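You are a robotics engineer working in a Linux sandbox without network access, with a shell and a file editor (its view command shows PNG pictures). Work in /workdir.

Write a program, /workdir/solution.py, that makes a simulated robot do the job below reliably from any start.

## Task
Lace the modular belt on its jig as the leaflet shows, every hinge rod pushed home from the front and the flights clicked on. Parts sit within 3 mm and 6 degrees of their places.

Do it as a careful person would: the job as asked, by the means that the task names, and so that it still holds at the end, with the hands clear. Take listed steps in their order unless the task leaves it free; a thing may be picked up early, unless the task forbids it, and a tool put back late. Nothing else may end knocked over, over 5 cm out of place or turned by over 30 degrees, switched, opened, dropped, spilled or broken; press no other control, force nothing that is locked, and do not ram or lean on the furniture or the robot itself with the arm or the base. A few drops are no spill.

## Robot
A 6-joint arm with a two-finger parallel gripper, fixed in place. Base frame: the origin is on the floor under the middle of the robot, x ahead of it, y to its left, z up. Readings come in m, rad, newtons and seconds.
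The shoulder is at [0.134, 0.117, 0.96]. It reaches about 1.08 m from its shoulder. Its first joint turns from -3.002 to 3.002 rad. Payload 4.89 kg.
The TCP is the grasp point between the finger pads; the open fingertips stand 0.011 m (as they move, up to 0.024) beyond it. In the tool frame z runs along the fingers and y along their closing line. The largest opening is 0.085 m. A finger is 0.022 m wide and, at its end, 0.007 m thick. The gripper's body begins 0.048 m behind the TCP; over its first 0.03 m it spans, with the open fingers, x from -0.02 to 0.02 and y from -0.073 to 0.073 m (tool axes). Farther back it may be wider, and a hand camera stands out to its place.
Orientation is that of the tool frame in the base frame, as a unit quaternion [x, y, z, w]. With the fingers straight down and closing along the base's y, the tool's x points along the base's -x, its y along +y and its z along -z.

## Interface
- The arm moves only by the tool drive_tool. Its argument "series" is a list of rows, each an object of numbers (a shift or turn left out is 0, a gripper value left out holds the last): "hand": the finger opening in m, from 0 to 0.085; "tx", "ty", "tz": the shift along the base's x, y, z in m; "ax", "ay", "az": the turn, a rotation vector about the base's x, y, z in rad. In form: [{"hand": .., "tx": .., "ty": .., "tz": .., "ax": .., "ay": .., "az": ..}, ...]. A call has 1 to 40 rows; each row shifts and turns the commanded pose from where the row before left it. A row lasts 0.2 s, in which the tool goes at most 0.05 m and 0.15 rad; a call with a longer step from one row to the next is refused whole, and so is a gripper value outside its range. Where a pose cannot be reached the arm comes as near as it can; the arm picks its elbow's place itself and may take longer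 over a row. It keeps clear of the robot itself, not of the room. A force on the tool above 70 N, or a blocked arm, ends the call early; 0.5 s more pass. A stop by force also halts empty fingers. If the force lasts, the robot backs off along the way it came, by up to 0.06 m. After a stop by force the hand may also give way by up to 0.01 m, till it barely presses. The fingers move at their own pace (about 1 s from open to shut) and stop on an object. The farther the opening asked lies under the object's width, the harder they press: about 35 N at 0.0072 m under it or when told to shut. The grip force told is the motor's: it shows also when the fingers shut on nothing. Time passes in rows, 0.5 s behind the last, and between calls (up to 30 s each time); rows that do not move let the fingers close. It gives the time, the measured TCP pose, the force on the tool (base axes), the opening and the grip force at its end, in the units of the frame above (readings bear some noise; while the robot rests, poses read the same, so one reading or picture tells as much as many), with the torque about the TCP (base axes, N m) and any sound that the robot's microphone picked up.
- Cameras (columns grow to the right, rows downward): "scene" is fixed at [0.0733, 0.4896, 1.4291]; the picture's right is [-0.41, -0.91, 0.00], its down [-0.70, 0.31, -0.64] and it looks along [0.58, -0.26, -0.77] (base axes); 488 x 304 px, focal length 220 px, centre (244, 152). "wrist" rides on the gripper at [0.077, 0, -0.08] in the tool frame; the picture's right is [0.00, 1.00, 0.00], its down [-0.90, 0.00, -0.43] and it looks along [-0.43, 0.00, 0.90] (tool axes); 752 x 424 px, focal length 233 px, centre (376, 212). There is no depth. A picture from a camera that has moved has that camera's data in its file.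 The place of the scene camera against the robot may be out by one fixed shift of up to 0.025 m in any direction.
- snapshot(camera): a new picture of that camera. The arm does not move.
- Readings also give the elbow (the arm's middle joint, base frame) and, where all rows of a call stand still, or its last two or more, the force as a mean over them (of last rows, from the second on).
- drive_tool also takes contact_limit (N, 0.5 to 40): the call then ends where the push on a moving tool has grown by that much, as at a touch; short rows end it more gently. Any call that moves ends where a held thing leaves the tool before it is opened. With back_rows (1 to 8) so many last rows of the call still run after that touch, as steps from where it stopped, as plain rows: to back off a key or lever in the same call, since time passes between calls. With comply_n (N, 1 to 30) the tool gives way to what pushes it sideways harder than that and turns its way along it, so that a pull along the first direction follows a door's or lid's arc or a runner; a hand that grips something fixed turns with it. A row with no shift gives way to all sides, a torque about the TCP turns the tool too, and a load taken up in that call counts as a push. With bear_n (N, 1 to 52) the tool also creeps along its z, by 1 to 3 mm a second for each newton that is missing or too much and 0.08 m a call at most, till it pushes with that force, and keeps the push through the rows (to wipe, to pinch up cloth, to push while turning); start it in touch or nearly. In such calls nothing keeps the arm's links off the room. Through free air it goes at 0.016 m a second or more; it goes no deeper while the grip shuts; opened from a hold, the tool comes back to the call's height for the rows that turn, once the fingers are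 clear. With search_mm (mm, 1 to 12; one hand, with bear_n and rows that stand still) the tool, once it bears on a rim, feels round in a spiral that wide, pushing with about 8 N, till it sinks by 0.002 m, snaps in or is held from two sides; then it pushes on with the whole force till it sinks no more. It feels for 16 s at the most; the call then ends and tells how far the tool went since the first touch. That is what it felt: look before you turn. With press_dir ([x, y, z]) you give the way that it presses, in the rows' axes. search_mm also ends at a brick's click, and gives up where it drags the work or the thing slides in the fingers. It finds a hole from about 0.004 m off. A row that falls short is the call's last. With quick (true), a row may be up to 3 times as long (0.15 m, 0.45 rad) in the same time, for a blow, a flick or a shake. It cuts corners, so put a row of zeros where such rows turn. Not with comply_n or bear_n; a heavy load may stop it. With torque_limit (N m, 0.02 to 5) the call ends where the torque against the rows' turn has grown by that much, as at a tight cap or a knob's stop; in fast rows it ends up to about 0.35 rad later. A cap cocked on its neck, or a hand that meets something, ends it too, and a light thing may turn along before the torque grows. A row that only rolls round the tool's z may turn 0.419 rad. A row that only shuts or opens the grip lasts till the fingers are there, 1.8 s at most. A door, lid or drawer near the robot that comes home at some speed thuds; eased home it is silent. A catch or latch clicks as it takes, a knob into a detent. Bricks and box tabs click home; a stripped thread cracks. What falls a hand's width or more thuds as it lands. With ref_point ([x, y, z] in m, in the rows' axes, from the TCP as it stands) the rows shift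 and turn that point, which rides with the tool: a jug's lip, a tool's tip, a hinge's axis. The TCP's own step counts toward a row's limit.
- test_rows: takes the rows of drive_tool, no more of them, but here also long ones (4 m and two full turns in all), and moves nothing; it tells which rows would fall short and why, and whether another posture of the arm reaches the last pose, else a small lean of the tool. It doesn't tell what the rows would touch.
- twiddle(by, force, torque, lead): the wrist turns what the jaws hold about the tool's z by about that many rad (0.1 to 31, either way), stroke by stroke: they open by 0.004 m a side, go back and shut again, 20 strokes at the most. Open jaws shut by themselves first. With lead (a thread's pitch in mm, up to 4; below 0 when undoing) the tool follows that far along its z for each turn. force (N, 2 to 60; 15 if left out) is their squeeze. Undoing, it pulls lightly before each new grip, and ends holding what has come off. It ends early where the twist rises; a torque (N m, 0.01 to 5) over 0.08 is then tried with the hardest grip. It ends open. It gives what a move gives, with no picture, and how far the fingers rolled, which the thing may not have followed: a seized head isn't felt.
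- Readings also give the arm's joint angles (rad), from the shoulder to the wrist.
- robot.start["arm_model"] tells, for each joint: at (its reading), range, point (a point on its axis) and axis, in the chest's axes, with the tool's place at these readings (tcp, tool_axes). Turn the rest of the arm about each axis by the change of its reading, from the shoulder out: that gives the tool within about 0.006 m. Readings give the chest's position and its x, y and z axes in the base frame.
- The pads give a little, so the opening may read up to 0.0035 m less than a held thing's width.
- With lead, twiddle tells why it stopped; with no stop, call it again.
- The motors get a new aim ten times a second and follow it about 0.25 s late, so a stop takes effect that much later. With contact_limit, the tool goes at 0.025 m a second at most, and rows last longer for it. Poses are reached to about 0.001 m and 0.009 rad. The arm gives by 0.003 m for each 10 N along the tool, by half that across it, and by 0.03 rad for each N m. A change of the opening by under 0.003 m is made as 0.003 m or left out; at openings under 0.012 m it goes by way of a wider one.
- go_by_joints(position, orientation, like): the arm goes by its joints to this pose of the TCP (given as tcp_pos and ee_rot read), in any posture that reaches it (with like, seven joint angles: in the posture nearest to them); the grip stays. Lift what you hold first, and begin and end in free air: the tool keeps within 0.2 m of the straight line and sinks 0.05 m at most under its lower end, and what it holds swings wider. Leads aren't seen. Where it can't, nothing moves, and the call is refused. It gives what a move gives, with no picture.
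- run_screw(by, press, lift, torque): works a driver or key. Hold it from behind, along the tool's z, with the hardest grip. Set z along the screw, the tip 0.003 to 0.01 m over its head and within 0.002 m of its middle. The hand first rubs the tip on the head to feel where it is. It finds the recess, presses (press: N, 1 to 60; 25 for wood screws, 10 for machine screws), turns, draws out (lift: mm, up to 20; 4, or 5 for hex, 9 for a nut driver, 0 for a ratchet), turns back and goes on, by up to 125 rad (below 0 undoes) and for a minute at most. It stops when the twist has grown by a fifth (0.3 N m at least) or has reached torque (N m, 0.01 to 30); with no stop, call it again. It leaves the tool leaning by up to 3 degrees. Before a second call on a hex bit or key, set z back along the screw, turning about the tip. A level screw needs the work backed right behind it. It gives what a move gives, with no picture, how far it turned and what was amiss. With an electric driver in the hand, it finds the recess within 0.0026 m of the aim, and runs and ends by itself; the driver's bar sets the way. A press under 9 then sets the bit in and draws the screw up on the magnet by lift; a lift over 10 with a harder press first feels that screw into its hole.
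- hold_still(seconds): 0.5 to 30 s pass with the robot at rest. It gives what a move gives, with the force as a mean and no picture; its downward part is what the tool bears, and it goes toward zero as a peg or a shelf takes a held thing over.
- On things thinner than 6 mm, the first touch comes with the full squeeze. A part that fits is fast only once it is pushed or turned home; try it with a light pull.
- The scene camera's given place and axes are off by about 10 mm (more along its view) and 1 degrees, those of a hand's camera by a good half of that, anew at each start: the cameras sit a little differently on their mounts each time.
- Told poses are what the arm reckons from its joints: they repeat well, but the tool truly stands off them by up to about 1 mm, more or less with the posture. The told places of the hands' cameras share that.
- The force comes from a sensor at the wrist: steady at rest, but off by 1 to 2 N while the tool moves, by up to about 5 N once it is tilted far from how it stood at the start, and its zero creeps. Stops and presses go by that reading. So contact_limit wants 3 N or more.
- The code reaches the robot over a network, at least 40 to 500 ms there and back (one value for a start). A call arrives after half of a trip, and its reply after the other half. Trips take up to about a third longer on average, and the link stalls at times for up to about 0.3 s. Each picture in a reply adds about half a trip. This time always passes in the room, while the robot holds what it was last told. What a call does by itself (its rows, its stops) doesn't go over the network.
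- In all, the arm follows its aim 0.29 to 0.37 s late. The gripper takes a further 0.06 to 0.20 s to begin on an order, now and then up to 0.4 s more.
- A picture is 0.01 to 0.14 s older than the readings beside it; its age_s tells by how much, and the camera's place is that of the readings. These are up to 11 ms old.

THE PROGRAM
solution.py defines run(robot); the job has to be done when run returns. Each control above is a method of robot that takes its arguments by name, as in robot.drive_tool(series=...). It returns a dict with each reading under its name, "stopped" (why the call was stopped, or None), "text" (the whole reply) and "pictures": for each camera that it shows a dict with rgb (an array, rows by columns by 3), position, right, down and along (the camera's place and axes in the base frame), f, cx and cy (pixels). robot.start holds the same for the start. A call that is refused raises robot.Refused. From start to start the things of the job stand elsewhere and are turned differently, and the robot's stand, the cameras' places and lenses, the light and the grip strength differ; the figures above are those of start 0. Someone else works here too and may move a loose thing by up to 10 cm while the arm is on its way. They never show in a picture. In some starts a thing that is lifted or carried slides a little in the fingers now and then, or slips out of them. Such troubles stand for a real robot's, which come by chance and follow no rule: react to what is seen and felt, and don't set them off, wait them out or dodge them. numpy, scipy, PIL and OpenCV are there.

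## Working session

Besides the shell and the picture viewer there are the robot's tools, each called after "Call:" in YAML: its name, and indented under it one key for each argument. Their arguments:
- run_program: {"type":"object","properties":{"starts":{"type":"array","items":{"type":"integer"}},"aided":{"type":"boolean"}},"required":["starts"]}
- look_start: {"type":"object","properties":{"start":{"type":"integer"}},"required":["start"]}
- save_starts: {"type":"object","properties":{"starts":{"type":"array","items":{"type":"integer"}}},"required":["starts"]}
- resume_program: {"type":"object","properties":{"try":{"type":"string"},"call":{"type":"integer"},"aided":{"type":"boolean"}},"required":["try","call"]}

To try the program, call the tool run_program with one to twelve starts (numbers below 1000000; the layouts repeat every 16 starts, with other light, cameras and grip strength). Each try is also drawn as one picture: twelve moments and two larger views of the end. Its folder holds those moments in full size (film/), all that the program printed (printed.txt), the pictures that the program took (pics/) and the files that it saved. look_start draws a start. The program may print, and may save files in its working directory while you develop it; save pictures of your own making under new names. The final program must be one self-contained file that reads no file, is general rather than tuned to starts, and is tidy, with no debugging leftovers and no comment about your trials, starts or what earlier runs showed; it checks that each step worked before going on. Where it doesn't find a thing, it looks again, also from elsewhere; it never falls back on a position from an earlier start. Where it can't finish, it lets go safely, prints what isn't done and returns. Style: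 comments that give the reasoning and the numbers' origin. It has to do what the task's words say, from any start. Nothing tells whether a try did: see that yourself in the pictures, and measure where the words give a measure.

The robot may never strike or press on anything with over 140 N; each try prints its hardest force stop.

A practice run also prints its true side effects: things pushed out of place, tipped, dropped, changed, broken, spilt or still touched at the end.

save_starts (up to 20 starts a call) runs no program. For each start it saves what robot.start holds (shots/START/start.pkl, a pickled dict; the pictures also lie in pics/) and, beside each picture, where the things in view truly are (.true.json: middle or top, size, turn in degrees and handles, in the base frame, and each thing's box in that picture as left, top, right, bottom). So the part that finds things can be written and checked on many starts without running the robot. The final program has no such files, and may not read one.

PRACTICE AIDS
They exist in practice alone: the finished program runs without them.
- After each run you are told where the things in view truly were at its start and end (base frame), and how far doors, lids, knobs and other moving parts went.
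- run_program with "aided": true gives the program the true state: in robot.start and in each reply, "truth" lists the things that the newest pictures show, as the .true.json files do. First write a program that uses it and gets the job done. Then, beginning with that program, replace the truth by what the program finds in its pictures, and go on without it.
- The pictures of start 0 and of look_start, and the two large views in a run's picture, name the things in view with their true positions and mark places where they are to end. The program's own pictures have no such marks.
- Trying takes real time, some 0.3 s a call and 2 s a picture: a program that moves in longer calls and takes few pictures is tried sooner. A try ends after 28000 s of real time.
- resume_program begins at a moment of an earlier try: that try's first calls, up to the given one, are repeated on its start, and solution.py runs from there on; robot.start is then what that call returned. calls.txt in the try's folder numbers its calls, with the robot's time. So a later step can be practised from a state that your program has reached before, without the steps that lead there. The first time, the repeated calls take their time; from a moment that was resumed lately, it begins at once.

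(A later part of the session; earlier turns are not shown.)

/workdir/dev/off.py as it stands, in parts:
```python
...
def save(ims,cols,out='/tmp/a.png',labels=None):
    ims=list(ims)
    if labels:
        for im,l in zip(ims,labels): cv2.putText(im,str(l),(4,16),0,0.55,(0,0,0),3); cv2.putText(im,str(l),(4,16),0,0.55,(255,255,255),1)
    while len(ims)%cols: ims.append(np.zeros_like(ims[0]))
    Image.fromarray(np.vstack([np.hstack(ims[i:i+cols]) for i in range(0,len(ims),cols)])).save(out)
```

Call:
run_program:
  starts: [1008,1009,1010,1011,1012,1013,1014,1015,1016,1017,1018,1019]

```text
start 1008: the program ran to its end; ended at 710 s after 343 calls; force stops 0; side effects: none; picture: runs/034_start1008/film.png
truly, at the start (base frame, m): plain belt module middle [0.371, 0.47, 0.747], turned 27.0 degrees; studded belt module middle [0.486, 0.637, 0.75], turned -89.0 degrees; plain belt module middle [0.339, 0.652, 0.747], turned -61.0 degrees; studded belt module middle [0.263, 0.589, 0.75], turned -43.0 degrees; plain belt module middle [0.425, 0.845, 0.747], turned -68.0 degrees; studded belt module middle [0.415, 0.377, 0.75], turned -97.0 degrees; plain belt module middle [0.604, 0.446, 0.747], turned 97.0 degrees; hinge rod middle [0.571, 0.229, 0.759], turned -56.0 degrees; hinge rod middle [0.59, 0.2, 0.759], turned -56.0 degrees; hinge rod middle [0.609, 0.172, 0.759], turned -56.0 degrees; hinge rod middle [0.628, 0.144, 0.759], turned -56.0 degrees; hinge rod middle [0.647, 0.116, 0.759], turned -56.0 degrees; hinge rod middle [0.666, 0.088, 0.759], turned -56.0 degrees; belt flight middle [0.715, 0.428, 0.747], turned -152.0 degrees; belt flight middle [0.754, 0.282, 0.758], turned -70.0 degrees; belt flight middle [0.784, 0.144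, 0.758], turned -61.0 degrees
truly, at the end (base frame, m): plain belt module middle [0.424, 0.523, 0.771], turned -44.0 degrees; studded belt module middle [0.51, 0.438, 0.774], turned -45.0 degrees; plain belt module middle [0.538, 0.41, 0.771], turned -44.0 degrees; studded belt module middle [0.566, 0.382, 0.774], turned -44.0 degrees; plain belt module middle [0.594, 0.354, 0.771], turned -46.0 degrees; studded belt module middle [0.452, 0.495, 0.774], turned -45.0 degrees; plain belt module middle [0.481, 0.467, 0.771], turned -44.0 degrees; hinge rod middle [0.434, 0.504, 0.77], turned -44.0 degrees; hinge rod middle [0.462, 0.476, 0.77], turned -46.0 degrees; hinge rod middle [0.491, 0.447, 0.77], turned -43.0 degrees; hinge rod middle [0.519, 0.419, 0.77], turned -44.0 degrees; hinge rod middle [0.547, 0.391, 0.77], turned -44.0 degrees; hinge rod middle [0.576, 0.363, 0.77], turned -44.0 degrees; belt flight middle [0.566, 0.382, 0.797], turned -45.0 degrees; belt flight middle [0.452, 0.495, 0.797], turned -44.0 degrees; belt flight middle [0.51, 0.438, 0.797], turned -45.0 degrees
Done: seven modules are laid, six rods are home and three flights are clicked on.

start 1009: the program ran to its end; ended at 736 s after 343 calls; force stops 0; side effects: none; picture: runs/034_start1009/film.png
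truly, at the start (base frame, m): plain belt module middle [0.168, 0.578, 0.747], turned 52.0 degrees; studded belt module middle [0.021, 0.718, 0.75], turned 150.0 degrees; plain belt module middle [0.31, 0.429, 0.747], turned 119.0 degrees; studded belt module middle [0.263, 0.737, 0.75], turned -145.0 degrees; plain belt module middle [0.367, 0.623, 0.747], turned 17.0 degrees; studded belt module middle [0.471, 0.538, 0.75], turned 53.0 degrees; plain belt module middle [0.307, 0.882, 0.747], turned 147.0 degrees; hinge rod middle [0.386, 0.32, 0.759], turned -25.0 degrees; hinge rod middle [0.417, 0.306, 0.759], turned -25.0 degrees; hinge rod middle [0.447, 0.291, 0.759], turned -25.0 degrees; hinge rod middle [0.478, 0.276, 0.759], turned -25.0 degrees; hinge rod middle [0.509, 0.262, 0.759], turned -25.0 degrees; hinge rod middle [0.54, 0.247, 0.759], turned -25.0 degrees; belt flight middle [0.546, 0.398, 0.758], turned -43.0 degrees; belt flight middle [0.638, 0.39, 0.758], turned -60.0 degrees; belt flight middle [0.649, 0.307, 0.758], turned -40.0 degrees
truly, at the end (base frame, m): plain belt module middle [0.396, 0.481, 0.771], turned -45.0 degrees; studded belt module middle [0.424, 0.453, 0.774], turned -44.0 degrees; plain belt module middle [0.339, 0.538, 0.771], turned -45.0 degrees; studded belt module middle [0.368, 0.509, 0.774], turned -43.0 degrees; plain belt module middle [0.283, 0.594, 0.771], turned -44.0 degrees; studded belt module middle [0.311, 0.566, 0.774], turned -45.0 degrees; plain belt module middle [0.453, 0.425, 0.771], turned -45.0 degrees; hinge rod middle [0.292, 0.576, 0.77], turned -44.0 degrees; hinge rod middle [0.32, 0.547, 0.77], turned -45.0 degrees; hinge rod middle [0.348, 0.518, 0.77], turned -44.0 degrees; hinge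 rod middle [0.378, 0.491, 0.77], turned -43.0 degrees; hinge rod middle [0.405, 0.462, 0.77], turned -44.0 degrees; hinge rod middle [0.434, 0.434, 0.77], turned -44.0 degrees; belt flight middle [0.311, 0.566, 0.797], turned 135.0 degrees; belt flight middle [0.368, 0.509, 0.797], turned 137.0 degrees; belt flight middle [0.424, 0.453, 0.797], turned -45.0 degrees
Looking again: a plain module is no longer where it was.
Done: seven modules are laid, six rods are home and three flights are clicked on.

start 1010: the program ran to its end; ended at 819 s after 372 calls; force stops 0; side effects: none; picture: runs/034_start1010/film.png
truly, at the start (base frame, m): plain belt module middle [0.29, 0.85, 0.747], turned 114.0 degrees; studded belt module middle [0.395, 0.532, 0.75], turned -151.0 degrees; plain belt module middle [0.311, 0.596, 0.747], turned -86.0 degrees; studded belt module middle [0.513, 0.697, 0.75], turned 179.0 degrees; plain belt module middle [0.527, 0.912, 0.747], turned -4.0 degrees; studded belt module middle [0.628, 0.617, 0.75], turned 114.0 degrees; plain belt module middle [0.344, 0.97, 0.747], turned -87.0 degrees; hinge rod middle [0.63, 0.406, 0.759], turned -71.0 degrees; hinge rod middle [0.641, 0.374, 0.759], turned -71.0 degrees; hinge rod middle [0.652, 0.342, 0.759], turned -71.0 degrees; hinge rod middle [0.663, 0.31, 0.759], turned -71.0 degrees; hinge rod middle [0.674, 0.278, 0.759], turned -71.0 degrees; hinge rod middle [0.685, 0.246, 0.759], turned -71.0 degrees; belt flight middle [0.781, 0.549, 0.758], turned -15.0 degrees; belt flight middle [0.698, 0.516, 0.758], turned -57.0 degrees; belt flight middle [0.815, 0.47, 0.758], turned -67.0 degrees
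truly, at the end (base frame, m): plain belt module middle [0.481, 0.608, 0.771], turned -44.0 degrees; studded belt module middle [0.509, 0.58, 0.774], turned -45.0 degrees; plain belt module middle [0.424, 0.665, 0.771], turned -44.0 degrees; studded belt module middle [0.453, 0.637, 0.774], turned -43.0 degrees; plain belt module middle [0.595, 0.495, 0.771], turned -45.0 degrees; studded belt module middle [0.566, 0.523, 0.774], turned -44.0 degrees; plain belt module middle [0.537, 0.551, 0.771], turned -44.0 degrees; hinge rod middle [0.434, 0.646, 0.77], turned -43.0 degrees; hinge rod middle [0.462, 0.618, 0.77], turned -44.0 degrees; hinge rod middle [0.491, 0.589, 0.77], turned -44.0 degrees; hinge rod middle [0.518, 0.561, 0.77], turned -44.0 degrees; hinge rod middle [0.547, 0.533, 0.77], turned -43.0 degrees; hinge rod middle [0.576, 0.504, 0.77], turned -44.0 degrees; belt flight middle [0.509, 0.58, 0.797], turned -44.0 degrees; belt flight middle [0.453, 0.637, 0.797], turned 135.0 degrees; belt flight middle [0.566, 0.523, 0.797], turned 135.0 degrees
Looking again: a studded module is no longer where it was.
Done: seven modules are laid, six rods are home and three flights are clicked on.

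start 1011: the program ran to its end; ended at 913 s after 394 calls; force stops 0; side effects: none; picture: runs/034_start1011/film.png
truly, at the start (base frame, m): plain belt module middle [0.118, 0.527, 0.747], turned 37.0 degrees; studded belt module middle [0.266, 0.836, 0.75], turned 112.0 degrees; plain belt module middle [0.055, 0.707, 0.747], turned -54.0 degrees; studded belt module middle [0.121, 0.821, 0.75], turned 152.0 degrees; plain belt module middle [0.404, 0.585, 0.747], turned 173.0 degrees; studded belt module middle [0.205, 0.556, 0.75], turned -33.0 degrees; plain belt module middle [0.163, 0.672, 0.747], turned -178.0 degrees; hinge rod middle [0.53, 0.308, 0.759], turned -40.0 degrees; hinge rod middle [0.556, 0.286, 0.759], turned -40.0 degrees; hinge rod middle [0.582, 0.264, 0.759], turned -40.0 degrees; hinge rod middle [0.608, 0.242, 0.759], turned -40.0 degrees; hinge rod middle [0.634, 0.22, 0.759], turned -40.0 degrees; hinge rod middle [0.66, 0.198, 0.759], turned -40.0 degrees; belt flight middle [0.537, 0.42, 0.751], turned 58.0 degrees; belt flight middle [0.635, 0.349, 0.758], turned -54.0 degrees; belt flight middle [0.68, 0.295, 0.758], turned -46.0 degrees
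truly, at the end (base frame, m): plain belt module middle [0.339, 0.538, 0.771], turned -45.0 degrees; studded belt module middle [0.368, 0.509, 0.774], turned -45.0 degrees; plain belt module middle [0.453, 0.424, 0.771], turned -45.0 degrees; studded belt module middle [0.424, 0.453, 0.774], turned -45.0 degrees; plain belt module middle [0.283, 0.594, 0.771], turned -44.0 degrees; studded belt module middle [0.311, 0.566, 0.774], turned -45.0 degrees; plain belt module middle [0.396, 0.481, 0.771], turned -45.0 degrees; hinge rod middle [0.292, 0.576, 0.77], turned -45.0 degrees; hinge rod middle [0.321, 0.547, 0.77], turned -44.0 degrees; hinge rod middle [0.348, 0.518, 0.77], turned -46.0 degrees; hinge rod middle [0.377, 0.491, 0.77], turned -45.0 degrees; hinge rod middle [0.405, 0.463, 0.77], turned -45.0 degrees; hinge rod middle [0.434, 0.434, 0.77], turned -44.0 degrees; belt flight middle [0.424, 0.453, 0.797], turned -45.0 degrees; belt flight middle [0.311, 0.566, 0.797], turned 135.0 degrees; belt flight middle [0.368, 0.509, 0.797], turned 134.0 degrees
Looking again: a studded module is no longer where it was.
Done: seven modules are laid, six rods are home and three flights are clicked on.

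start 1012: the program ran to its end; ended at 760 s after 346 calls; force stops 0; side effects: none; picture: runs/034_start1012/film.png
truly, at the start (base frame, m): plain belt module middle [0.425, 0.628, 0.747], turned 70.0 degrees; studded belt module middle [0.237, 0.526, 0.75], turned 165.0 degrees; plain belt module middle [0.309, 0.649, 0.747], turned -76.0 degrees; studded belt module middle [0.297, 0.459, 0.75], turned -35.0 degrees; plain belt module middle [0.63, 0.512, 0.747], turned 145.0 degrees; studded belt module middle [0.134, 0.759, 0.75], turned 25.0 degrees; plain belt module middle [0.517, 0.82, 0.747], turned -42.0 degrees; hinge rod middle [0.558, 0.222, 0.759], turned -56.0 degrees; hinge rod middle [0.577, 0.194, 0.759], turned -56.0 degrees; hinge rod middle [0.596, 0.166, 0.759], turned -56.0 degrees; hinge rod middle [0.615, 0.138, 0.759], turned -56.0 degrees; hinge rod middle [0.634, 0.11, 0.759], turned -56.0 degrees; hinge rod middle [0.653, 0.081, 0.759], turned -56.0 degrees; belt flight middle [0.682, 0.332, 0.758], turned -81.0 degrees; belt flight middle [0.752, 0.396, 0.758], turned -43.0 degrees; belt flight middle [0.864, 0.267, 0.758], turned -17.0 degrees
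truly, at the end (base frame, m): plain belt module middle [0.389, 0.488, 0.771], turned -45.0 degrees; studded belt module middle [0.474, 0.403, 0.774], turned -45.0 degrees; plain belt module middle [0.502, 0.375, 0.771], turned -45.0 degrees; studded belt module middle [0.417, 0.46, 0.774], turned -45.0 degrees; plain belt module middle [0.445, 0.432, 0.771], turned -44.0 degrees; studded belt module middle [0.53, 0.346, 0.774], turned -44.0 degrees; plain belt module middle [0.559, 0.318, 0.771], turned -45.0 degrees; hinge rod middle [0.398, 0.469, 0.77], turned -44.0 degrees; hinge rod middle [0.427, 0.441, 0.77], turned -44.0 degrees; hinge rod middle [0.456, 0.412, 0.77], turned -44.0 degrees; hinge rod middle [0.484, 0.384, 0.77], turned -44.0 degrees; hinge rod middle [0.512, 0.355, 0.77], turned -43.0 degrees; hinge rod middle [0.54, 0.328, 0.77], turned -45.0 degrees; belt flight middle [0.417, 0.46, 0.797], turned 135.0 degrees; belt flight middle [0.474, 0.403, 0.797], turned -44.0 degrees; belt flight middle [0.53, 0.346, 0.797], turned -45.0 degrees
Looking again: there is no room to take a plain module.
Done: seven modules are laid, six rods are home and three flights are clicked on.

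start 1013: the program ran to its end; ended at 764 s after 371 calls; force stops 0; side effects: none; picture: runs/034_start1013/film.png
truly, at the start (base frame, m): plain belt module middle [0.432, 0.711, 0.747], turned 44.0 degrees; studded belt module middle [0.264, 0.701, 0.75], turned -4.0 degrees; plain belt module middle [0.56, 0.658, 0.747], turned -19.0 degrees; studded belt module middle [0.449, 0.423, 0.75], turned 162.0 degrees; plain belt module middle [0.367, 0.486, 0.747], turned 42.0 degrees; studded belt module middle [0.193, 0.821, 0.75], turned 85.0 degrees; plain belt module middle [0.389, 0.84, 0.747], turned -80.0 degrees; hinge rod middle [0.705, 0.308, 0.759], turned -80.0 degrees; hinge rod middle [0.711, 0.274, 0.759], turned -80.0 degrees; hinge rod middle [0.717, 0.241, 0.759], turned -80.0 degrees; hinge rod middle [0.723, 0.207, 0.759], turned -80.0 degrees; hinge rod middle [0.729, 0.174, 0.759], turned -80.0 degrees; hinge rod middle [0.735, 0.141, 0.759], turned -80.0 degrees; belt flight middle [0.706, 0.51, 0.758], turned -20.0 degrees; belt flight middle [0.78, 0.454, 0.758], turned -23.0 degrees; belt flight middle [0.88, 0.41, 0.758], turned -13.0 degrees
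truly, at the end (base frame, m): plain belt module middle [0.424, 0.594, 0.771], turned -44.0 degrees; studded belt module middle [0.509, 0.509, 0.774], turned -45.0 degrees; plain belt module middle [0.538, 0.481, 0.771], turned -44.0 degrees; studded belt module middle [0.453, 0.566, 0.774], turned -45.0 degrees; plain belt module middle [0.481, 0.537, 0.771], turned -44.0 degrees; studded belt module middle [0.566, 0.452, 0.774], turned -46.0 degrees; plain belt module middle [0.594, 0.424, 0.771], turned -45.0 degrees; hinge rod middle [0.434, 0.575, 0.77], turned -44.0 degrees; hinge rod middle [0.462, 0.546, 0.77], turned -44.0 degrees; hinge rod middle [0.491, 0.518, 0.77], turned -43.0 degrees; hinge rod middle [0.519, 0.49, 0.77], turned -44.0 degrees; hinge rod middle [0.548, 0.462, 0.77], turned -44.0 degrees; hinge rod middle [0.575, 0.433, 0.77], turned -46.0 degrees; belt flight middle [0.453, 0.566, 0.797], turned -45.0 degrees; belt flight middle [0.509, 0.509, 0.797], turned -45.0 degrees; belt flight middle [0.566, 0.452, 0.797], turned 135.0 degrees
Looking again: a part slipped out of the fingers.
Done: seven modules are laid, six rods are home and three flights are clicked on.

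start 1014: the program ran to its end; ended at 695 s after 315 calls; force stops 0; side effects: none; picture: runs/034_start1014/film.png
truly, at the start (base frame, m): plain belt module middle [0.274, 0.873, 0.747], turned 146.0 degrees; studded belt module middle [0.343, 0.445, 0.75], turned 178.0 degrees; plain belt module middle [0.093, 0.864, 0.747], turned -172.0 degrees; studded belt module middle [0.236, 0.538, 0.75], turned -142.0 degrees; plain belt module middle [0.501, 0.647, 0.747], turned 69.0 degrees; studded belt module middle [0.169, 0.582, 0.75], turned 136.0 degrees; plain belt module middle [0.269, 0.72, 0.747], turned 77.0 degrees; hinge rod middle [0.627, 0.31, 0.759], turned -80.0 degrees; hinge rod middle [0.633, 0.277, 0.759], turned -80.0 degrees; hinge rod middle [0.639, 0.244, 0.759], turned -80.0 degrees; hinge rod middle [0.645, 0.21, 0.759], turned -80.0 degrees; hinge rod middle [0.651, 0.177, 0.759], turned -80.0 degrees; hinge rod middle [0.657, 0.143, 0.759], turned -80.0 degrees; belt flight middle [0.699, 0.495, 0.747], turned 21.0 degrees; belt flight middle [0.761, 0.407, 0.758], turned -37.0 degrees; belt flight middle [0.804, 0.354, 0.758], turned -46.0 degrees
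truly, at the end (base frame, m): plain belt module middle [0.467, 0.481, 0.771], turned -44.0 degrees; studded belt module middle [0.382, 0.566, 0.774], turned -45.0 degrees; plain belt module middle [0.524, 0.424, 0.771], turned -46.0 degrees; studded belt module middle [0.439, 0.509, 0.774], turned -44.0 degrees; plain belt module middle [0.41, 0.538, 0.771], turned -44.0 degrees; studded belt module middle [0.495, 0.453, 0.774], turned -44.0 degrees; plain belt module middle [0.354, 0.594, 0.771], turned -44.0 degrees; hinge rod middle [0.363, 0.575, 0.77], turned -43.0 degrees; hinge rod middle [0.391, 0.547, 0.77], turned -45.0 degrees; hinge rod middle [0.42, 0.518, 0.77], turned -43.0 degrees; hinge rod middle [0.448, 0.49, 0.77], turned -44.0 degrees; hinge rod middle [0.476, 0.462, 0.77], turned -44.0 degrees; hinge rod middle [0.505, 0.434, 0.77], turned -44.0 degrees; belt flight middle [0.495, 0.453, 0.797], turned -45.0 degrees; belt flight middle [0.382, 0.566, 0.797], turned 135.0 degrees; belt flight middle [0.439, 0.509, 0.797], turned -45.0 degrees
Done: seven modules are laid, six rods are home and three flights are clicked on.

start 1015: the program ran to its end; ended at 767 s after 348 calls; force stops 0; side effects: none; picture: runs/034_start1015/film.png
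truly, at the start (base frame, m): plain belt module middle [0.436, 0.52, 0.747], turned 81.0 degrees; studded belt module middle [0.241, 0.888, 0.75], turned -99.0 degrees; plain belt module middle [0.136, 0.932, 0.747], turned 42.0 degrees; studded belt module middle [0.275, 0.736, 0.75], turned 59.0 degrees; plain belt module middle [0.466, 0.744, 0.747], turned -124.0 degrees; studded belt module middle [0.398, 0.845, 0.75], turned 119.0 degrees; plain belt module middle [0.147, 0.741, 0.747], turned -110.0 degrees; hinge rod middle [0.524, 0.377, 0.759], turned -54.0 degrees; hinge rod middle [0.544, 0.349, 0.759], turned -54.0 degrees; hinge rod middle [0.564, 0.322, 0.759], turned -54.0 degrees; hinge rod middle [0.584, 0.294, 0.759], turned -54.0 degrees; hinge rod middle [0.604, 0.267, 0.759], turned -54.0 degrees; hinge rod middle [0.624, 0.239, 0.759], turned -54.0 degrees; belt flight middle [0.642, 0.538, 0.751], turned 45.0 degrees; belt flight middle [0.691, 0.372, 0.758], turned -35.0 degrees; belt flight middle [0.781, 0.482, 0.758], turned -19.0 degrees
truly, at the end (base frame, m): plain belt module middle [0.445, 0.644, 0.771], turned -45.0 degrees; studded belt module middle [0.531, 0.559, 0.774], turned -44.0 degrees; plain belt module middle [0.559, 0.53, 0.771], turned -46.0 degrees; studded belt module middle [0.417, 0.672, 0.774], turned -44.0 degrees; plain belt module middle [0.389, 0.7, 0.771], turned -44.0 degrees; studded belt module middle [0.474, 0.616, 0.774], turned -45.0 degrees; plain belt module middle [0.502, 0.587, 0.771], turned -44.0 degrees; hinge rod middle [0.398, 0.681, 0.77], turned -44.0 degrees; hinge rod middle [0.427, 0.653, 0.77], turned -44.0 degrees; hinge rod middle [0.455, 0.625, 0.77], turned -45.0 degrees;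 hinge rod middle [0.483, 0.596, 0.77], turned -45.0 degrees; hinge rod middle [0.511, 0.568, 0.77], turned -45.0 degrees; hinge rod middle [0.54, 0.54, 0.77], turned -45.0 degrees; belt flight middle [0.531, 0.559, 0.797], turned -45.0 degrees; belt flight middle [0.417, 0.672, 0.797], turned 135.0 degrees; belt flight middle [0.474, 0.616, 0.797], turned 135.0 degrees
Done: seven modules are laid, six rods are home and three flights are clicked on.

start 1016: the program ran to its end; ended at 823 s after 376 calls; force stops 0; side effects: none; picture: runs/034_start1016/film.png
truly, at the start (base frame, m): plain belt module middle [0.523, 0.671, 0.747], turned 168.0 degrees; studded belt module middle [0.428, 0.944, 0.75], turned -23.0 degrees; plain belt module middle [0.277, 0.612, 0.747], turned 50.0 degrees; studded belt module middle [0.166, 0.748, 0.75], turned -35.0 degrees; plain belt module middle [0.406, 0.451, 0.747], turned -47.0 degrees; studded belt module middle [0.339, 0.548, 0.75], turned 37.0 degrees; plain belt module middle [0.342, 0.898, 0.747], turned -126.0 degrees; hinge rod middle [0.524, 0.368, 0.759], turned -43.0 degrees; hinge rod middle [0.548, 0.345, 0.759], turned -43.0 degrees; hinge rod middle [0.573, 0.322, 0.759], turned -43.0 degrees; hinge rod middle [0.598, 0.298, 0.759], turned -43.0 degrees; hinge rod middle [0.622, 0.275, 0.759], turned -43.0 degrees; hinge rod middle [0.647, 0.251, 0.759], turned -43.0 degrees; belt flight middle [0.571, 0.435, 0.758], turned -20.0 degrees; belt flight middle [0.656, 0.392, 0.758], turned -52.0 degrees; belt flight middle [0.802, 0.466, 0.758], turned -61.0 degrees
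truly, at the end (base frame, m): plain belt module middle [0.41, 0.608, 0.771], turned -45.0 degrees; studded belt module middle [0.495, 0.523, 0.774], turned -44.0 degrees; plain belt module middle [0.353, 0.665, 0.771], turned -44.0 degrees; studded belt module middle [0.439, 0.58, 0.774], turned -43.0 degrees; plain belt module middle [0.467, 0.552, 0.771], turned -46.0 degrees; studded belt module middle [0.382, 0.636, 0.774], turned -45.0 degrees; plain belt module middle [0.524, 0.495, 0.771], turned -45.0 degrees; hinge rod middle [0.363, 0.646, 0.77], turned -44.0 degrees; hinge rod middle [0.391, 0.617, 0.77], turned -45.0 degrees; hinge rod middle [0.418, 0.588, 0.77], turned -44.0 degrees; hinge rod middle [0.449, 0.562, 0.77], turned -44.0 degrees; hinge rod middle [0.477, 0.532, 0.77], turned -45.0 degrees; hinge rod middle [0.505, 0.504, 0.77], turned -44.0 degrees; belt flight middle [0.495, 0.523, 0.797], turned 135.0 degrees; belt flight middle [0.382, 0.636, 0.797], turned 135.0 degrees; belt flight middle [0.439, 0.58, 0.797], turned 137.0 degrees
Done: seven modules are laid, six rods are home and three flights are clicked on.

start 1017: the program ran to its end; ended at 676 s after 318 calls; force stops 0; side effects: none; picture: runs/034_start1017/film.png
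truly, at the start (base frame, m): plain belt module middle [0.258, 0.726, 0.747], turned -48.0 degrees; studded belt module middle [0.135, 0.52, 0.75], turned -88.0 degrees; plain belt module middle [-0.042, 0.869, 0.747], turned 66.0 degrees; studded belt module middle [0.024, 0.714, 0.75], turned 136.0 degrees; plain belt module middle [0.447, 0.498, 0.747], turned -17.0 degrees; studded belt module middle [0.327, 0.58, 0.75], turned 136.0 degrees; plain belt module middle [-0.002, 0.601, 0.747], turned -45.0 degrees; hinge rod middle [0.447, 0.352, 0.759], turned -64.0 degrees; hinge rod middle [0.461, 0.321, 0.759], turned -64.0 degrees; hinge rod middle [0.476, 0.291, 0.759], turned -64.0 degrees; hinge rod middle [0.491, 0.26, 0.759], turned -64.0 degrees; hinge rod middle [0.506, 0.23, 0.759], turned -64.0 degrees; hinge rod middle [0.521, 0.199, 0.759], turned -64.0 degrees; belt flight middle [0.484, 0.43, 0.758], turned -25.0 degrees; belt flight middle [0.604, 0.425, 0.747], turned 102.0 degrees; belt flight middle [0.593, 0.322, 0.758], turned -44.0 degrees
truly, at the end (base frame, m): plain belt module middle [0.212, 0.594, 0.771], turned -44.0 degrees; studded belt module middle [0.297, 0.509, 0.774], turned -44.0 degrees; plain belt module middle [0.382, 0.424, 0.771], turned -45.0 degrees; studded belt module middle [0.354, 0.453, 0.774], turned -45.0 degrees; plain belt module middle [0.269, 0.537, 0.771], turned -44.0 degrees; studded belt module middle [0.24, 0.566, 0.774], turned -45.0 degrees; plain belt module middle [0.325, 0.481, 0.771], turned -44.0 degrees; hinge rod middle [0.222, 0.576, 0.77], turned -44.0 degrees; hinge rod middle [0.249, 0.547, 0.77], turned -44.0 degrees; hinge rod middle [0.278, 0.519, 0.77], turned -46.0 degrees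; hinge rod middle [0.307, 0.49, 0.77], turned -43.0 degrees; hinge rod middle [0.335, 0.461, 0.77], turned -44.0 degrees; hinge rod middle [0.364, 0.433, 0.77], turned -44.0 degrees; belt flight middle [0.24, 0.566, 0.797], turned 135.0 degrees; belt flight middle [0.354, 0.453, 0.797], turned 135.0 degrees; belt flight middle [0.297, 0.509, 0.797], turned 135.0 degrees
Done: seven modules are laid, six rods are home and three flights are clicked on.

start 1018: the program ran to its end; ended at 904 s after 355 calls; force stops 0; side effects: none; picture: runs/034_start1018/film.png
truly, at the start (base frame, m): plain belt module middle [0.208, 0.604, 0.747], turned -161.0 degrees; studded belt module middle [0.339, 0.907, 0.75], turned 100.0 degrees; plain belt module middle [0.473, 0.442, 0.747], turned -110.0 degrees; studded belt module middle [0.135, 0.709, 0.75], turned 160.0 degrees; plain belt module middle [0.535, 0.656, 0.747], turned -23.0 degrees; studded belt module middle [0.383, 0.763, 0.75], turned -131.0 degrees; plain belt module middle [0.101, 0.919, 0.747], turned -34.0 degrees; hinge rod middle [0.597, 0.366, 0.759], turned -25.0 degrees; hinge rod middle [0.628, 0.352, 0.759], turned -25.0 degrees; hinge rod middle [0.658, 0.337, 0.759], turned -25.0 degrees; hinge rod middle [0.689, 0.323, 0.759], turned -25.0 degrees; hinge rod middle [0.72, 0.308, 0.759], turned -25.0 degrees; hinge rod middle [0.751, 0.294, 0.759], turned -25.0 degrees; belt flight middle [0.663, 0.527, 0.758], turned -65.0 degrees; belt flight middle [0.591, 0.537, 0.758], turned -54.0 degrees; belt flight middle [0.82, 0.483, 0.758], turned -69.0 degrees
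truly, at the end (base frame, m): plain belt module middle [0.353, 0.665, 0.771], turned -44.0 degrees; studded belt module middle [0.495, 0.523, 0.774], turned -44.0 degrees; plain belt module middle [0.467, 0.552, 0.771], turned -44.0 degrees; studded belt module middle [0.438, 0.58, 0.774], turned -45.0 degrees; plain belt module middle [0.411, 0.608, 0.771], turned -45.0 degrees; studded belt module middle [0.382, 0.637, 0.774], turned -44.0 degrees; plain belt module middle [0.524, 0.495, 0.771], turned -45.0 degrees; hinge rod middle [0.363, 0.646, 0.77], turned -43.0 degrees; hinge rod middle [0.392, 0.618, 0.77], turned -44.0 degrees; hinge rod middle [0.42, 0.59, 0.77], turned -45.0 degrees; hinge rod middle [0.447, 0.561, 0.77], turned -44.0 degrees; hinge rod middle [0.476, 0.533, 0.77], turned -43.0 degrees; hinge rod middle [0.505, 0.505, 0.77], turned -44.0 degrees; belt flight middle [0.438, 0.58, 0.797], turned -45.0 degrees; belt flight middle [0.382, 0.637, 0.797], turned -45.0 degrees; belt flight middle [0.495, 0.523, 0.797], turned 135.0 degrees
Done: seven modules are laid, six rods are home and three flights are clicked on.

start 1019: the program ran to its end; ended at 698 s after 324 calls; force stops 0; side effects: none; picture: runs/034_start1019/film.png
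truly, at the start (base frame, m): plain belt module middle [0.46, 0.61, 0.747], turned -83.0 degrees; studded belt module middle [0.279, 0.574, 0.75], turned -167.0 degrees; plain belt module middle [0.34, 0.473, 0.747], turned 137.0 degrees; studded belt module middle [0.442, 0.76, 0.75], turned -11.0 degrees; plain belt module middle [0.563, 0.558, 0.747], turned -108.0 degrees; studded belt module middle [0.308, 0.692, 0.75], turned -39.0 degrees; plain belt module middle [0.156, 0.649, 0.747], turned -148.0 degrees; hinge rod middle [0.621, 0.339, 0.759], turned -55.0 degrees; hinge rod middle [0.641, 0.311, 0.759], turned -55.0 degrees; hinge rod middle [0.661, 0.283, 0.759], turned -55.0 degrees; hinge rod middle [0.68, 0.255, 0.759], turned -55.0 degrees; hinge rod middle [0.7, 0.228, 0.759], turned -55.0 degrees; hinge rod middle [0.72, 0.2, 0.759], turned -55.0 degrees; belt flight middle [0.645, 0.502, 0.758], turned -22.0 degrees; belt flight middle [0.779, 0.382, 0.758], turned -81.0 degrees; belt flight middle [0.804, 0.31, 0.758], turned -74.0 degrees
truly, at the end (base frame, m): plain belt module middle [0.389, 0.559, 0.771], turned -45.0 degrees; studded belt module middle [0.418, 0.53, 0.774], turned -45.0 degrees; plain belt module middle [0.445, 0.502, 0.771], turned -45.0 degrees; studded belt module middle [0.53, 0.418, 0.774], turned -45.0 degrees; plain belt module middle [0.502, 0.446, 0.771], turned -45.0 degrees; studded belt module middle [0.474, 0.474, 0.774], turned -44.0 degrees; plain belt module middle [0.559, 0.389, 0.771], turned -46.0 degrees; hinge rod middle [0.398, 0.54, 0.77], turned -45.0 degrees; hinge rod middle [0.427, 0.512, 0.77], turned -45.0 degrees; hinge rod middle [0.455, 0.483, 0.77], turned -44.0 degrees; hinge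 rod middle [0.483, 0.455, 0.77], turned -44.0 degrees; hinge rod middle [0.511, 0.427, 0.77], turned -45.0 degrees; hinge rod middle [0.54, 0.399, 0.77], turned -45.0 degrees; belt flight middle [0.418, 0.53, 0.797], turned -45.0 degrees; belt flight middle [0.474, 0.474, 0.797], turned 135.0 degrees; belt flight middle [0.53, 0.418, 0.797], turned -45.0 degrees
Looking again: a studded module is no longer where it was.
Done: seven modules are laid, six rods are home and three flights are clicked on.
```

View /workdir/runs/034_start1013/film.png

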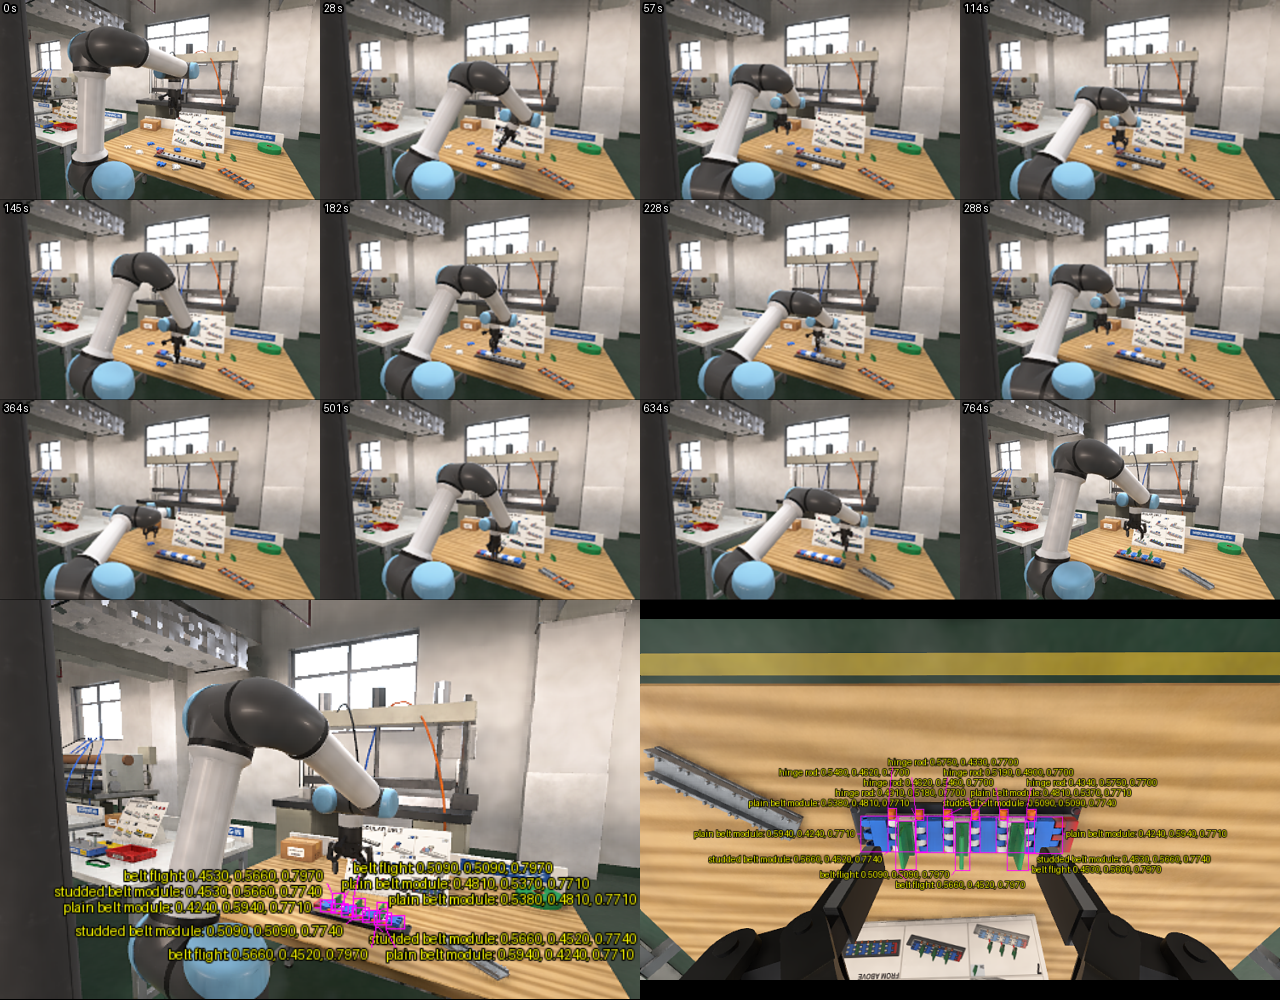

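```bash
cd /workdir; ls runs/034_start1012; sed -n 1,200p runs/034_start1012/calls.txt | cut -c1-160 | head -150 | tail -110 | awk 'NR%3==0' | head -40; cat start0/pics/000_scene.json | head -c 600
```

```text
calls.txt
film
film.png
pics
printed.txt
solution.py
43 90.7 s drive_tool
46 97.9 s drive_tool
49 101.7 s snapshot
52 106.1 s snapshot
55 112.7 s drive_tool
58 117.4 s snapshot
61 122.0 s drive_tool
64 130.1 s drive_tool
67 135.4 s drive_tool
70 140.8 s drive_tool
73 149.8 s snapshot
76 154.4 s drive_tool
79 162.9 s drive_tool
82 171.9 s drive_tool
85 177.3 s drive_tool
88 186.5 s snapshot
91 191.1 s drive_tool
94 199.2 s drive_tool
97 204.7 s drive_tool
100 209.5 s drive_tool
103 217.2 s drive_tool
106 220.5 s drive_tool
109 228.7 s drive_tool
112 237.2 s drive_tool
115 242.7 s drive_tool
118 250.0 s snapshot
121 254.6 s drive_tool
124 262.8 s drive_tool
127 268.3 s snapshot
130 273.9 s drive_tool
133 280.7 s snapshot
136 292.0 s snapshot
139 310.8 s drive_tool
142 314.5 s snapshot
145 321.6 s drive_tool
148 329.0 s drive_tool
{"position": [0.0733, 0.4896, 1.4291], "right": [-0.4078, -0.9131, 0.0], "down": [-0.7043, 0.3145, -0.6365], "along": [0.5811, -0.2595, -0.7713], "f": 220.5, "cx": 244.0, "cy": 152.0, "age_s": 0.03}
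```

```bash
cd /workdir; ls runs/034_start1016/film | head -30; ls runs/034_start1016/pics | tail -8; cat runs/034_start1016/printed.txt; tail -60 runs/034_start1016/calls.txt | awk '{printf "%s:%s ",$1,substr($4,1,4)}'; cat dev/off.py
```

```text
00_0s.png
01_41s.png
02_71s.png
03_114s.png
04_144s.png
05_206s.png
06_256s.png
07_360s.png
08_448s.png
09_626s.png
10_737s.png
11_823s.png
404_wrist.json
404_wrist.png
411_wrist.json
411_wrist.png
414_wrist.json
414_wrist.png
416_wrist.json
416_wrist.png
Done: seven modules are laid, six rods are home and three flights are clicked on.
317:driv 318:driv 319:snap 320:driv 321:driv 322:driv 323:driv 324:driv 325:snap 326:driv 327:driv 328:driv 329:driv 330:driv 331:driv 332:driv 333:snap 334:driv 335:driv 336:driv 337:snap 338:driv 339:driv 340:driv 341:driv 342:driv 343:driv 344:driv 345:driv 346:driv 347:driv 348:snap 349:driv 350:driv 351:driv 352:driv 353:driv 354:snap 355:driv 356:driv 357:driv 358:driv 359:driv 360:driv 361:snap 362:driv 363:driv 364:snap 365:driv 366:snap 367:driv 368:driv 369:driv 370:driv 371:driv 372:driv 373:driv 374:driv 375:driv 376:driv # offline access to a run's pictures with the program's state
import sys,glob,os,pickle; sys.path.insert(0,'/workdir/dev')
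from util import pk,json,Image,cam
exec(''.join(open(f).read() for f in sorted(glob.glob('/workdir/src/[a-z]_*.py'))))
np.set_printoptions(suppress=True,linewidth=200,precision=2)
SHAPES={s.name:s for s in RESTS}
NAMES = {'plain belt module': PLAIN, 'studded belt module': STUDDED, 'hinge rod': ROD, 'belt flight': FLIGHT}
class FakeArm:
    pass
def rundir(r): return r if isinstance(r,str) else glob.glob(f'/workdir/runs/{r:03d}_*')[0]
def load(r,call,slack=3):
    r=rundir(r); d=pk(f'{r}/s{call:03d}.pkl')
    fs=sorted(f for f in glob.glob(f'{r}/pics/*_wrist.png'))
    best=min(fs,key=lambda f:(round(float(np.linalg.norm(np.array(json.load(open(f[:-4]+'.json'))['position'])-d['pic']['position'])),4),abs(int(os.path.basename(f).split('_')[0])-d['n'])))
    pic=dict(d['pic']); pic['rgb']=np.array(Image.open(best).convert('RGB'))
    job=Job.__new__(Job); job.__dict__.update(d['state'])
    job.loose=[Part(SHAPES[n],*r) for n,*r in d['state']['loose']]; job.shunned=d['state'].get('shunned',[]); job.studies=0
    h=d['state']['held']; job.held=h and Part(SHAPES[h[0]],*h[1:])
    job.arm=FakeArm(); job.arm.pose=d['tool']; job.arm.width=d['width']
    v=View(pic,job.mount); v.blocked=grow(v.cover([apply(d['tool'],p) for p in hand_pieces(d['width'])]),slack)
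    v.raw=pic['rgb']; v.truth=d['truth']; v.file=best
    job.look=lambda *a:v
    return job,v
def draw(v,items=(),box=None,k=3,mask=None,edges=True):
    box=box or (0,0,752,424)
    im=v.raw.copy()
    if mask is not None: im[mask>0]=(im[mask>0]*0.7+[60,0,60]).astype(np.uint8)
    im=cv2.resize(im[box[1]:box[3],box[0]:box[2]],None,fx=k,fy=k,interpolation=cv2.INTER_CUBIC)
    for shape,T in items:
        pts,px,n=outline(v,inv(v.camera)@T,shape,v.blocked if mask is None else mask)
        if not len(px): continue
        off,good=find_edges(v,shape.colour,px,n,2)
        for p,o,g,nn in zip(px,off,good,n):
            q=((p+0.5-box[:2])*k-0.5).round().astype(int); cv2.circle(im,tuple(int(a) for a in q),1,(0,255,0) if g and abs(o)<0.8 else (255,255,0) if g else (255,0,0),-1)
    return im[::-1,::-1].copy()
def save(ims,cols,out='/tmp/a.png',labels=None):
    ims=list(ims)
    if labels:
        for im,l in zip(ims,labels): cv2.putText(im,str(l),(4,16),0,0.55,(0,0,0),3); cv2.putText(im,str(l),(4,16),0,0.55,(255,255,255),1)
    while len(ims)%cols: ims.append(np.zeros_like(ims[0]))
    Image.fromarray(np.vstack([np.hstack(ims[i:i+cols]) for i in range(0,len(ims),cols)])).save(out)
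```

```bash
cd /workdir; python3 - <<'E'
from PIL import Image
import glob
fs=sorted(glob.glob('runs/034_start1016/pics/*_wrist.png'))[-3:]
print(fs)
ims=[Image.open(f).convert('RGB').rotate(180) for f in fs]
W=Image.new('RGB',(1300,1140))
for i,im in enumerate(ims):
    W.paste(im.crop((126,190,626,336)).resize((1300,380),Image.BICUBIC),(0,380*i))
W.save('/tmp/a.png')
E
```

```text
['runs/034_start1016/pics/411_wrist.png', 'runs/034_start1016/pics/414_wrist.png', 'runs/034_start1016/pics/416_wrist.png']
```

View /tmp/a.png

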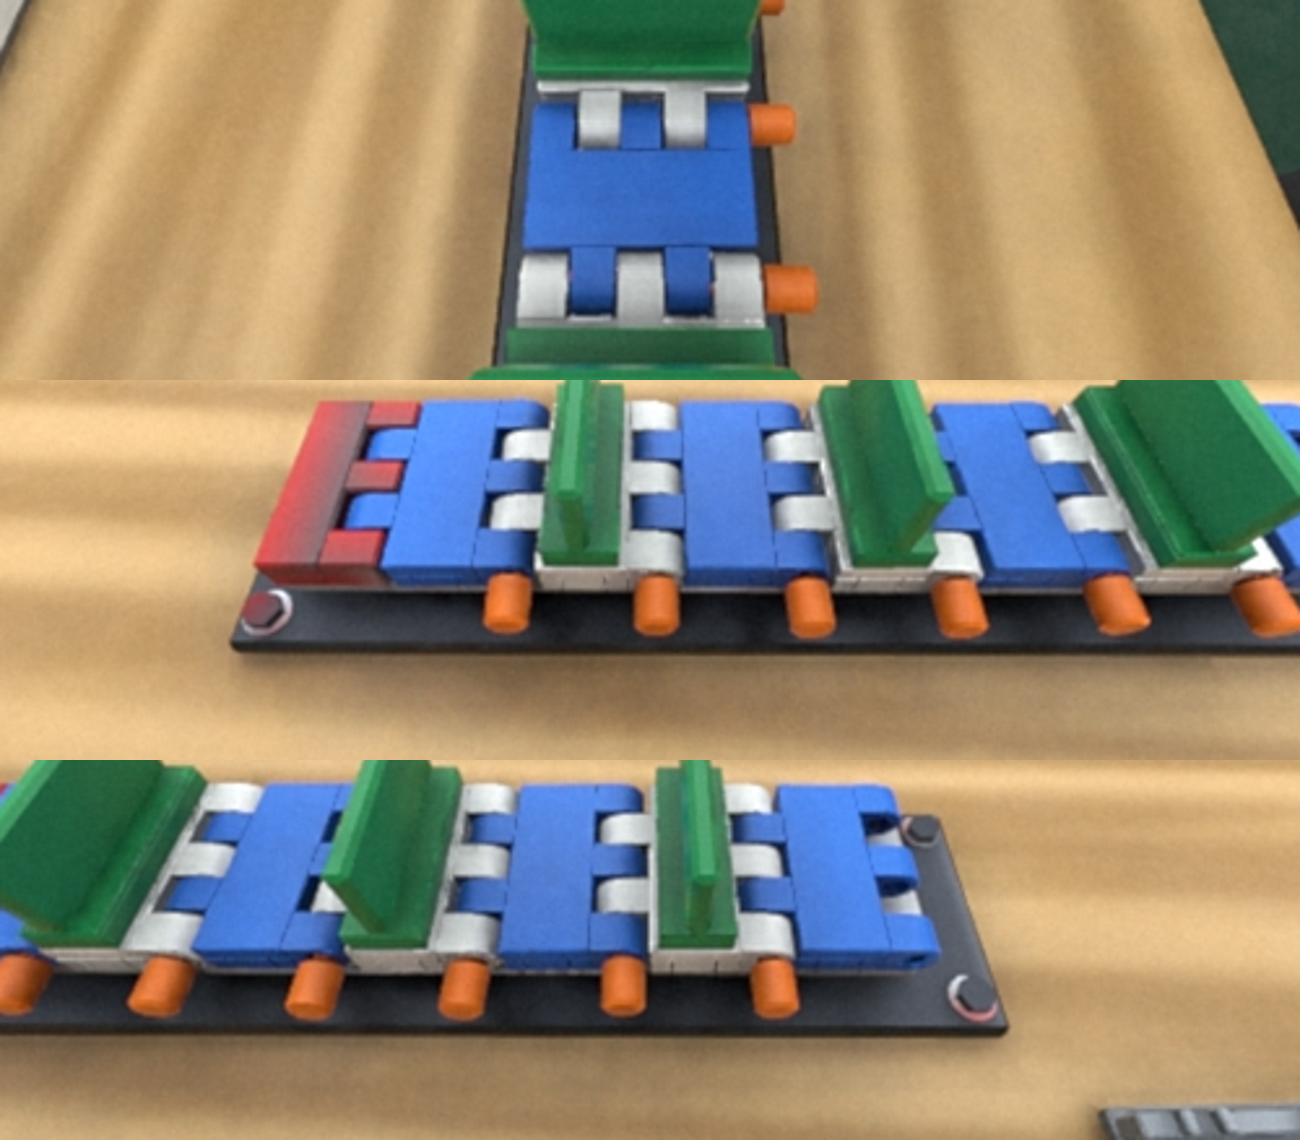

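```bash
cd /workdir; cat dev/lg.sh; for s in 1008 1009 1010 1011 1012 1013 1014 1015 1016 1017 1018 1019; do echo -n "$s: "; tac runs/034_start$s/calls.txt | awk '{if($4=="snapshot")exit; n++} END{print n}'; done; grep -l press_home runs/03[0-2]_*/log.txt runs/02[7-9]_*/log.txt | wc -l;  ls -d runs/03[0-2]_* runs/02[7-9]_* | wc -l
```

```text
#!/bin/sh
# dev/lg.sh RUN START FROM TO [all]: the log between two calls; without "all" no drive/snap lines
awk -v a=$3 -v b=$4 -v all="$5" '{ n=$0; sub(/^\[/,"",n); sub(/\].*/,"",n); n=n+0; if (n>=a && n<=b && (all!="" || ($0 !~ /drive[0-9]/ && $0 !~ /snap$/))) print }' /workdir/runs/$1_start$2/log.txt | sed 's/  */ /g' | cut -c1-220
1008: 1
1009: 9
1010: 1
1011: 1
1012: 1
1013: 1
1014: 1
1015: 1
1016: 10
1017: 1
1018: 1
1019: 1
10
24
```

```bash
cd /workdir; f=$(ls -d runs/031_* runs/032_* | head -1); echo $f; grep -n -A9 "> push_rod 9" $f/log.txt | cut -c1-220 | head -30; grep -A16 "> push_rod 9" $f/log.txt | tail -7| cut -c1-220
```

```text
runs/031_start115
```

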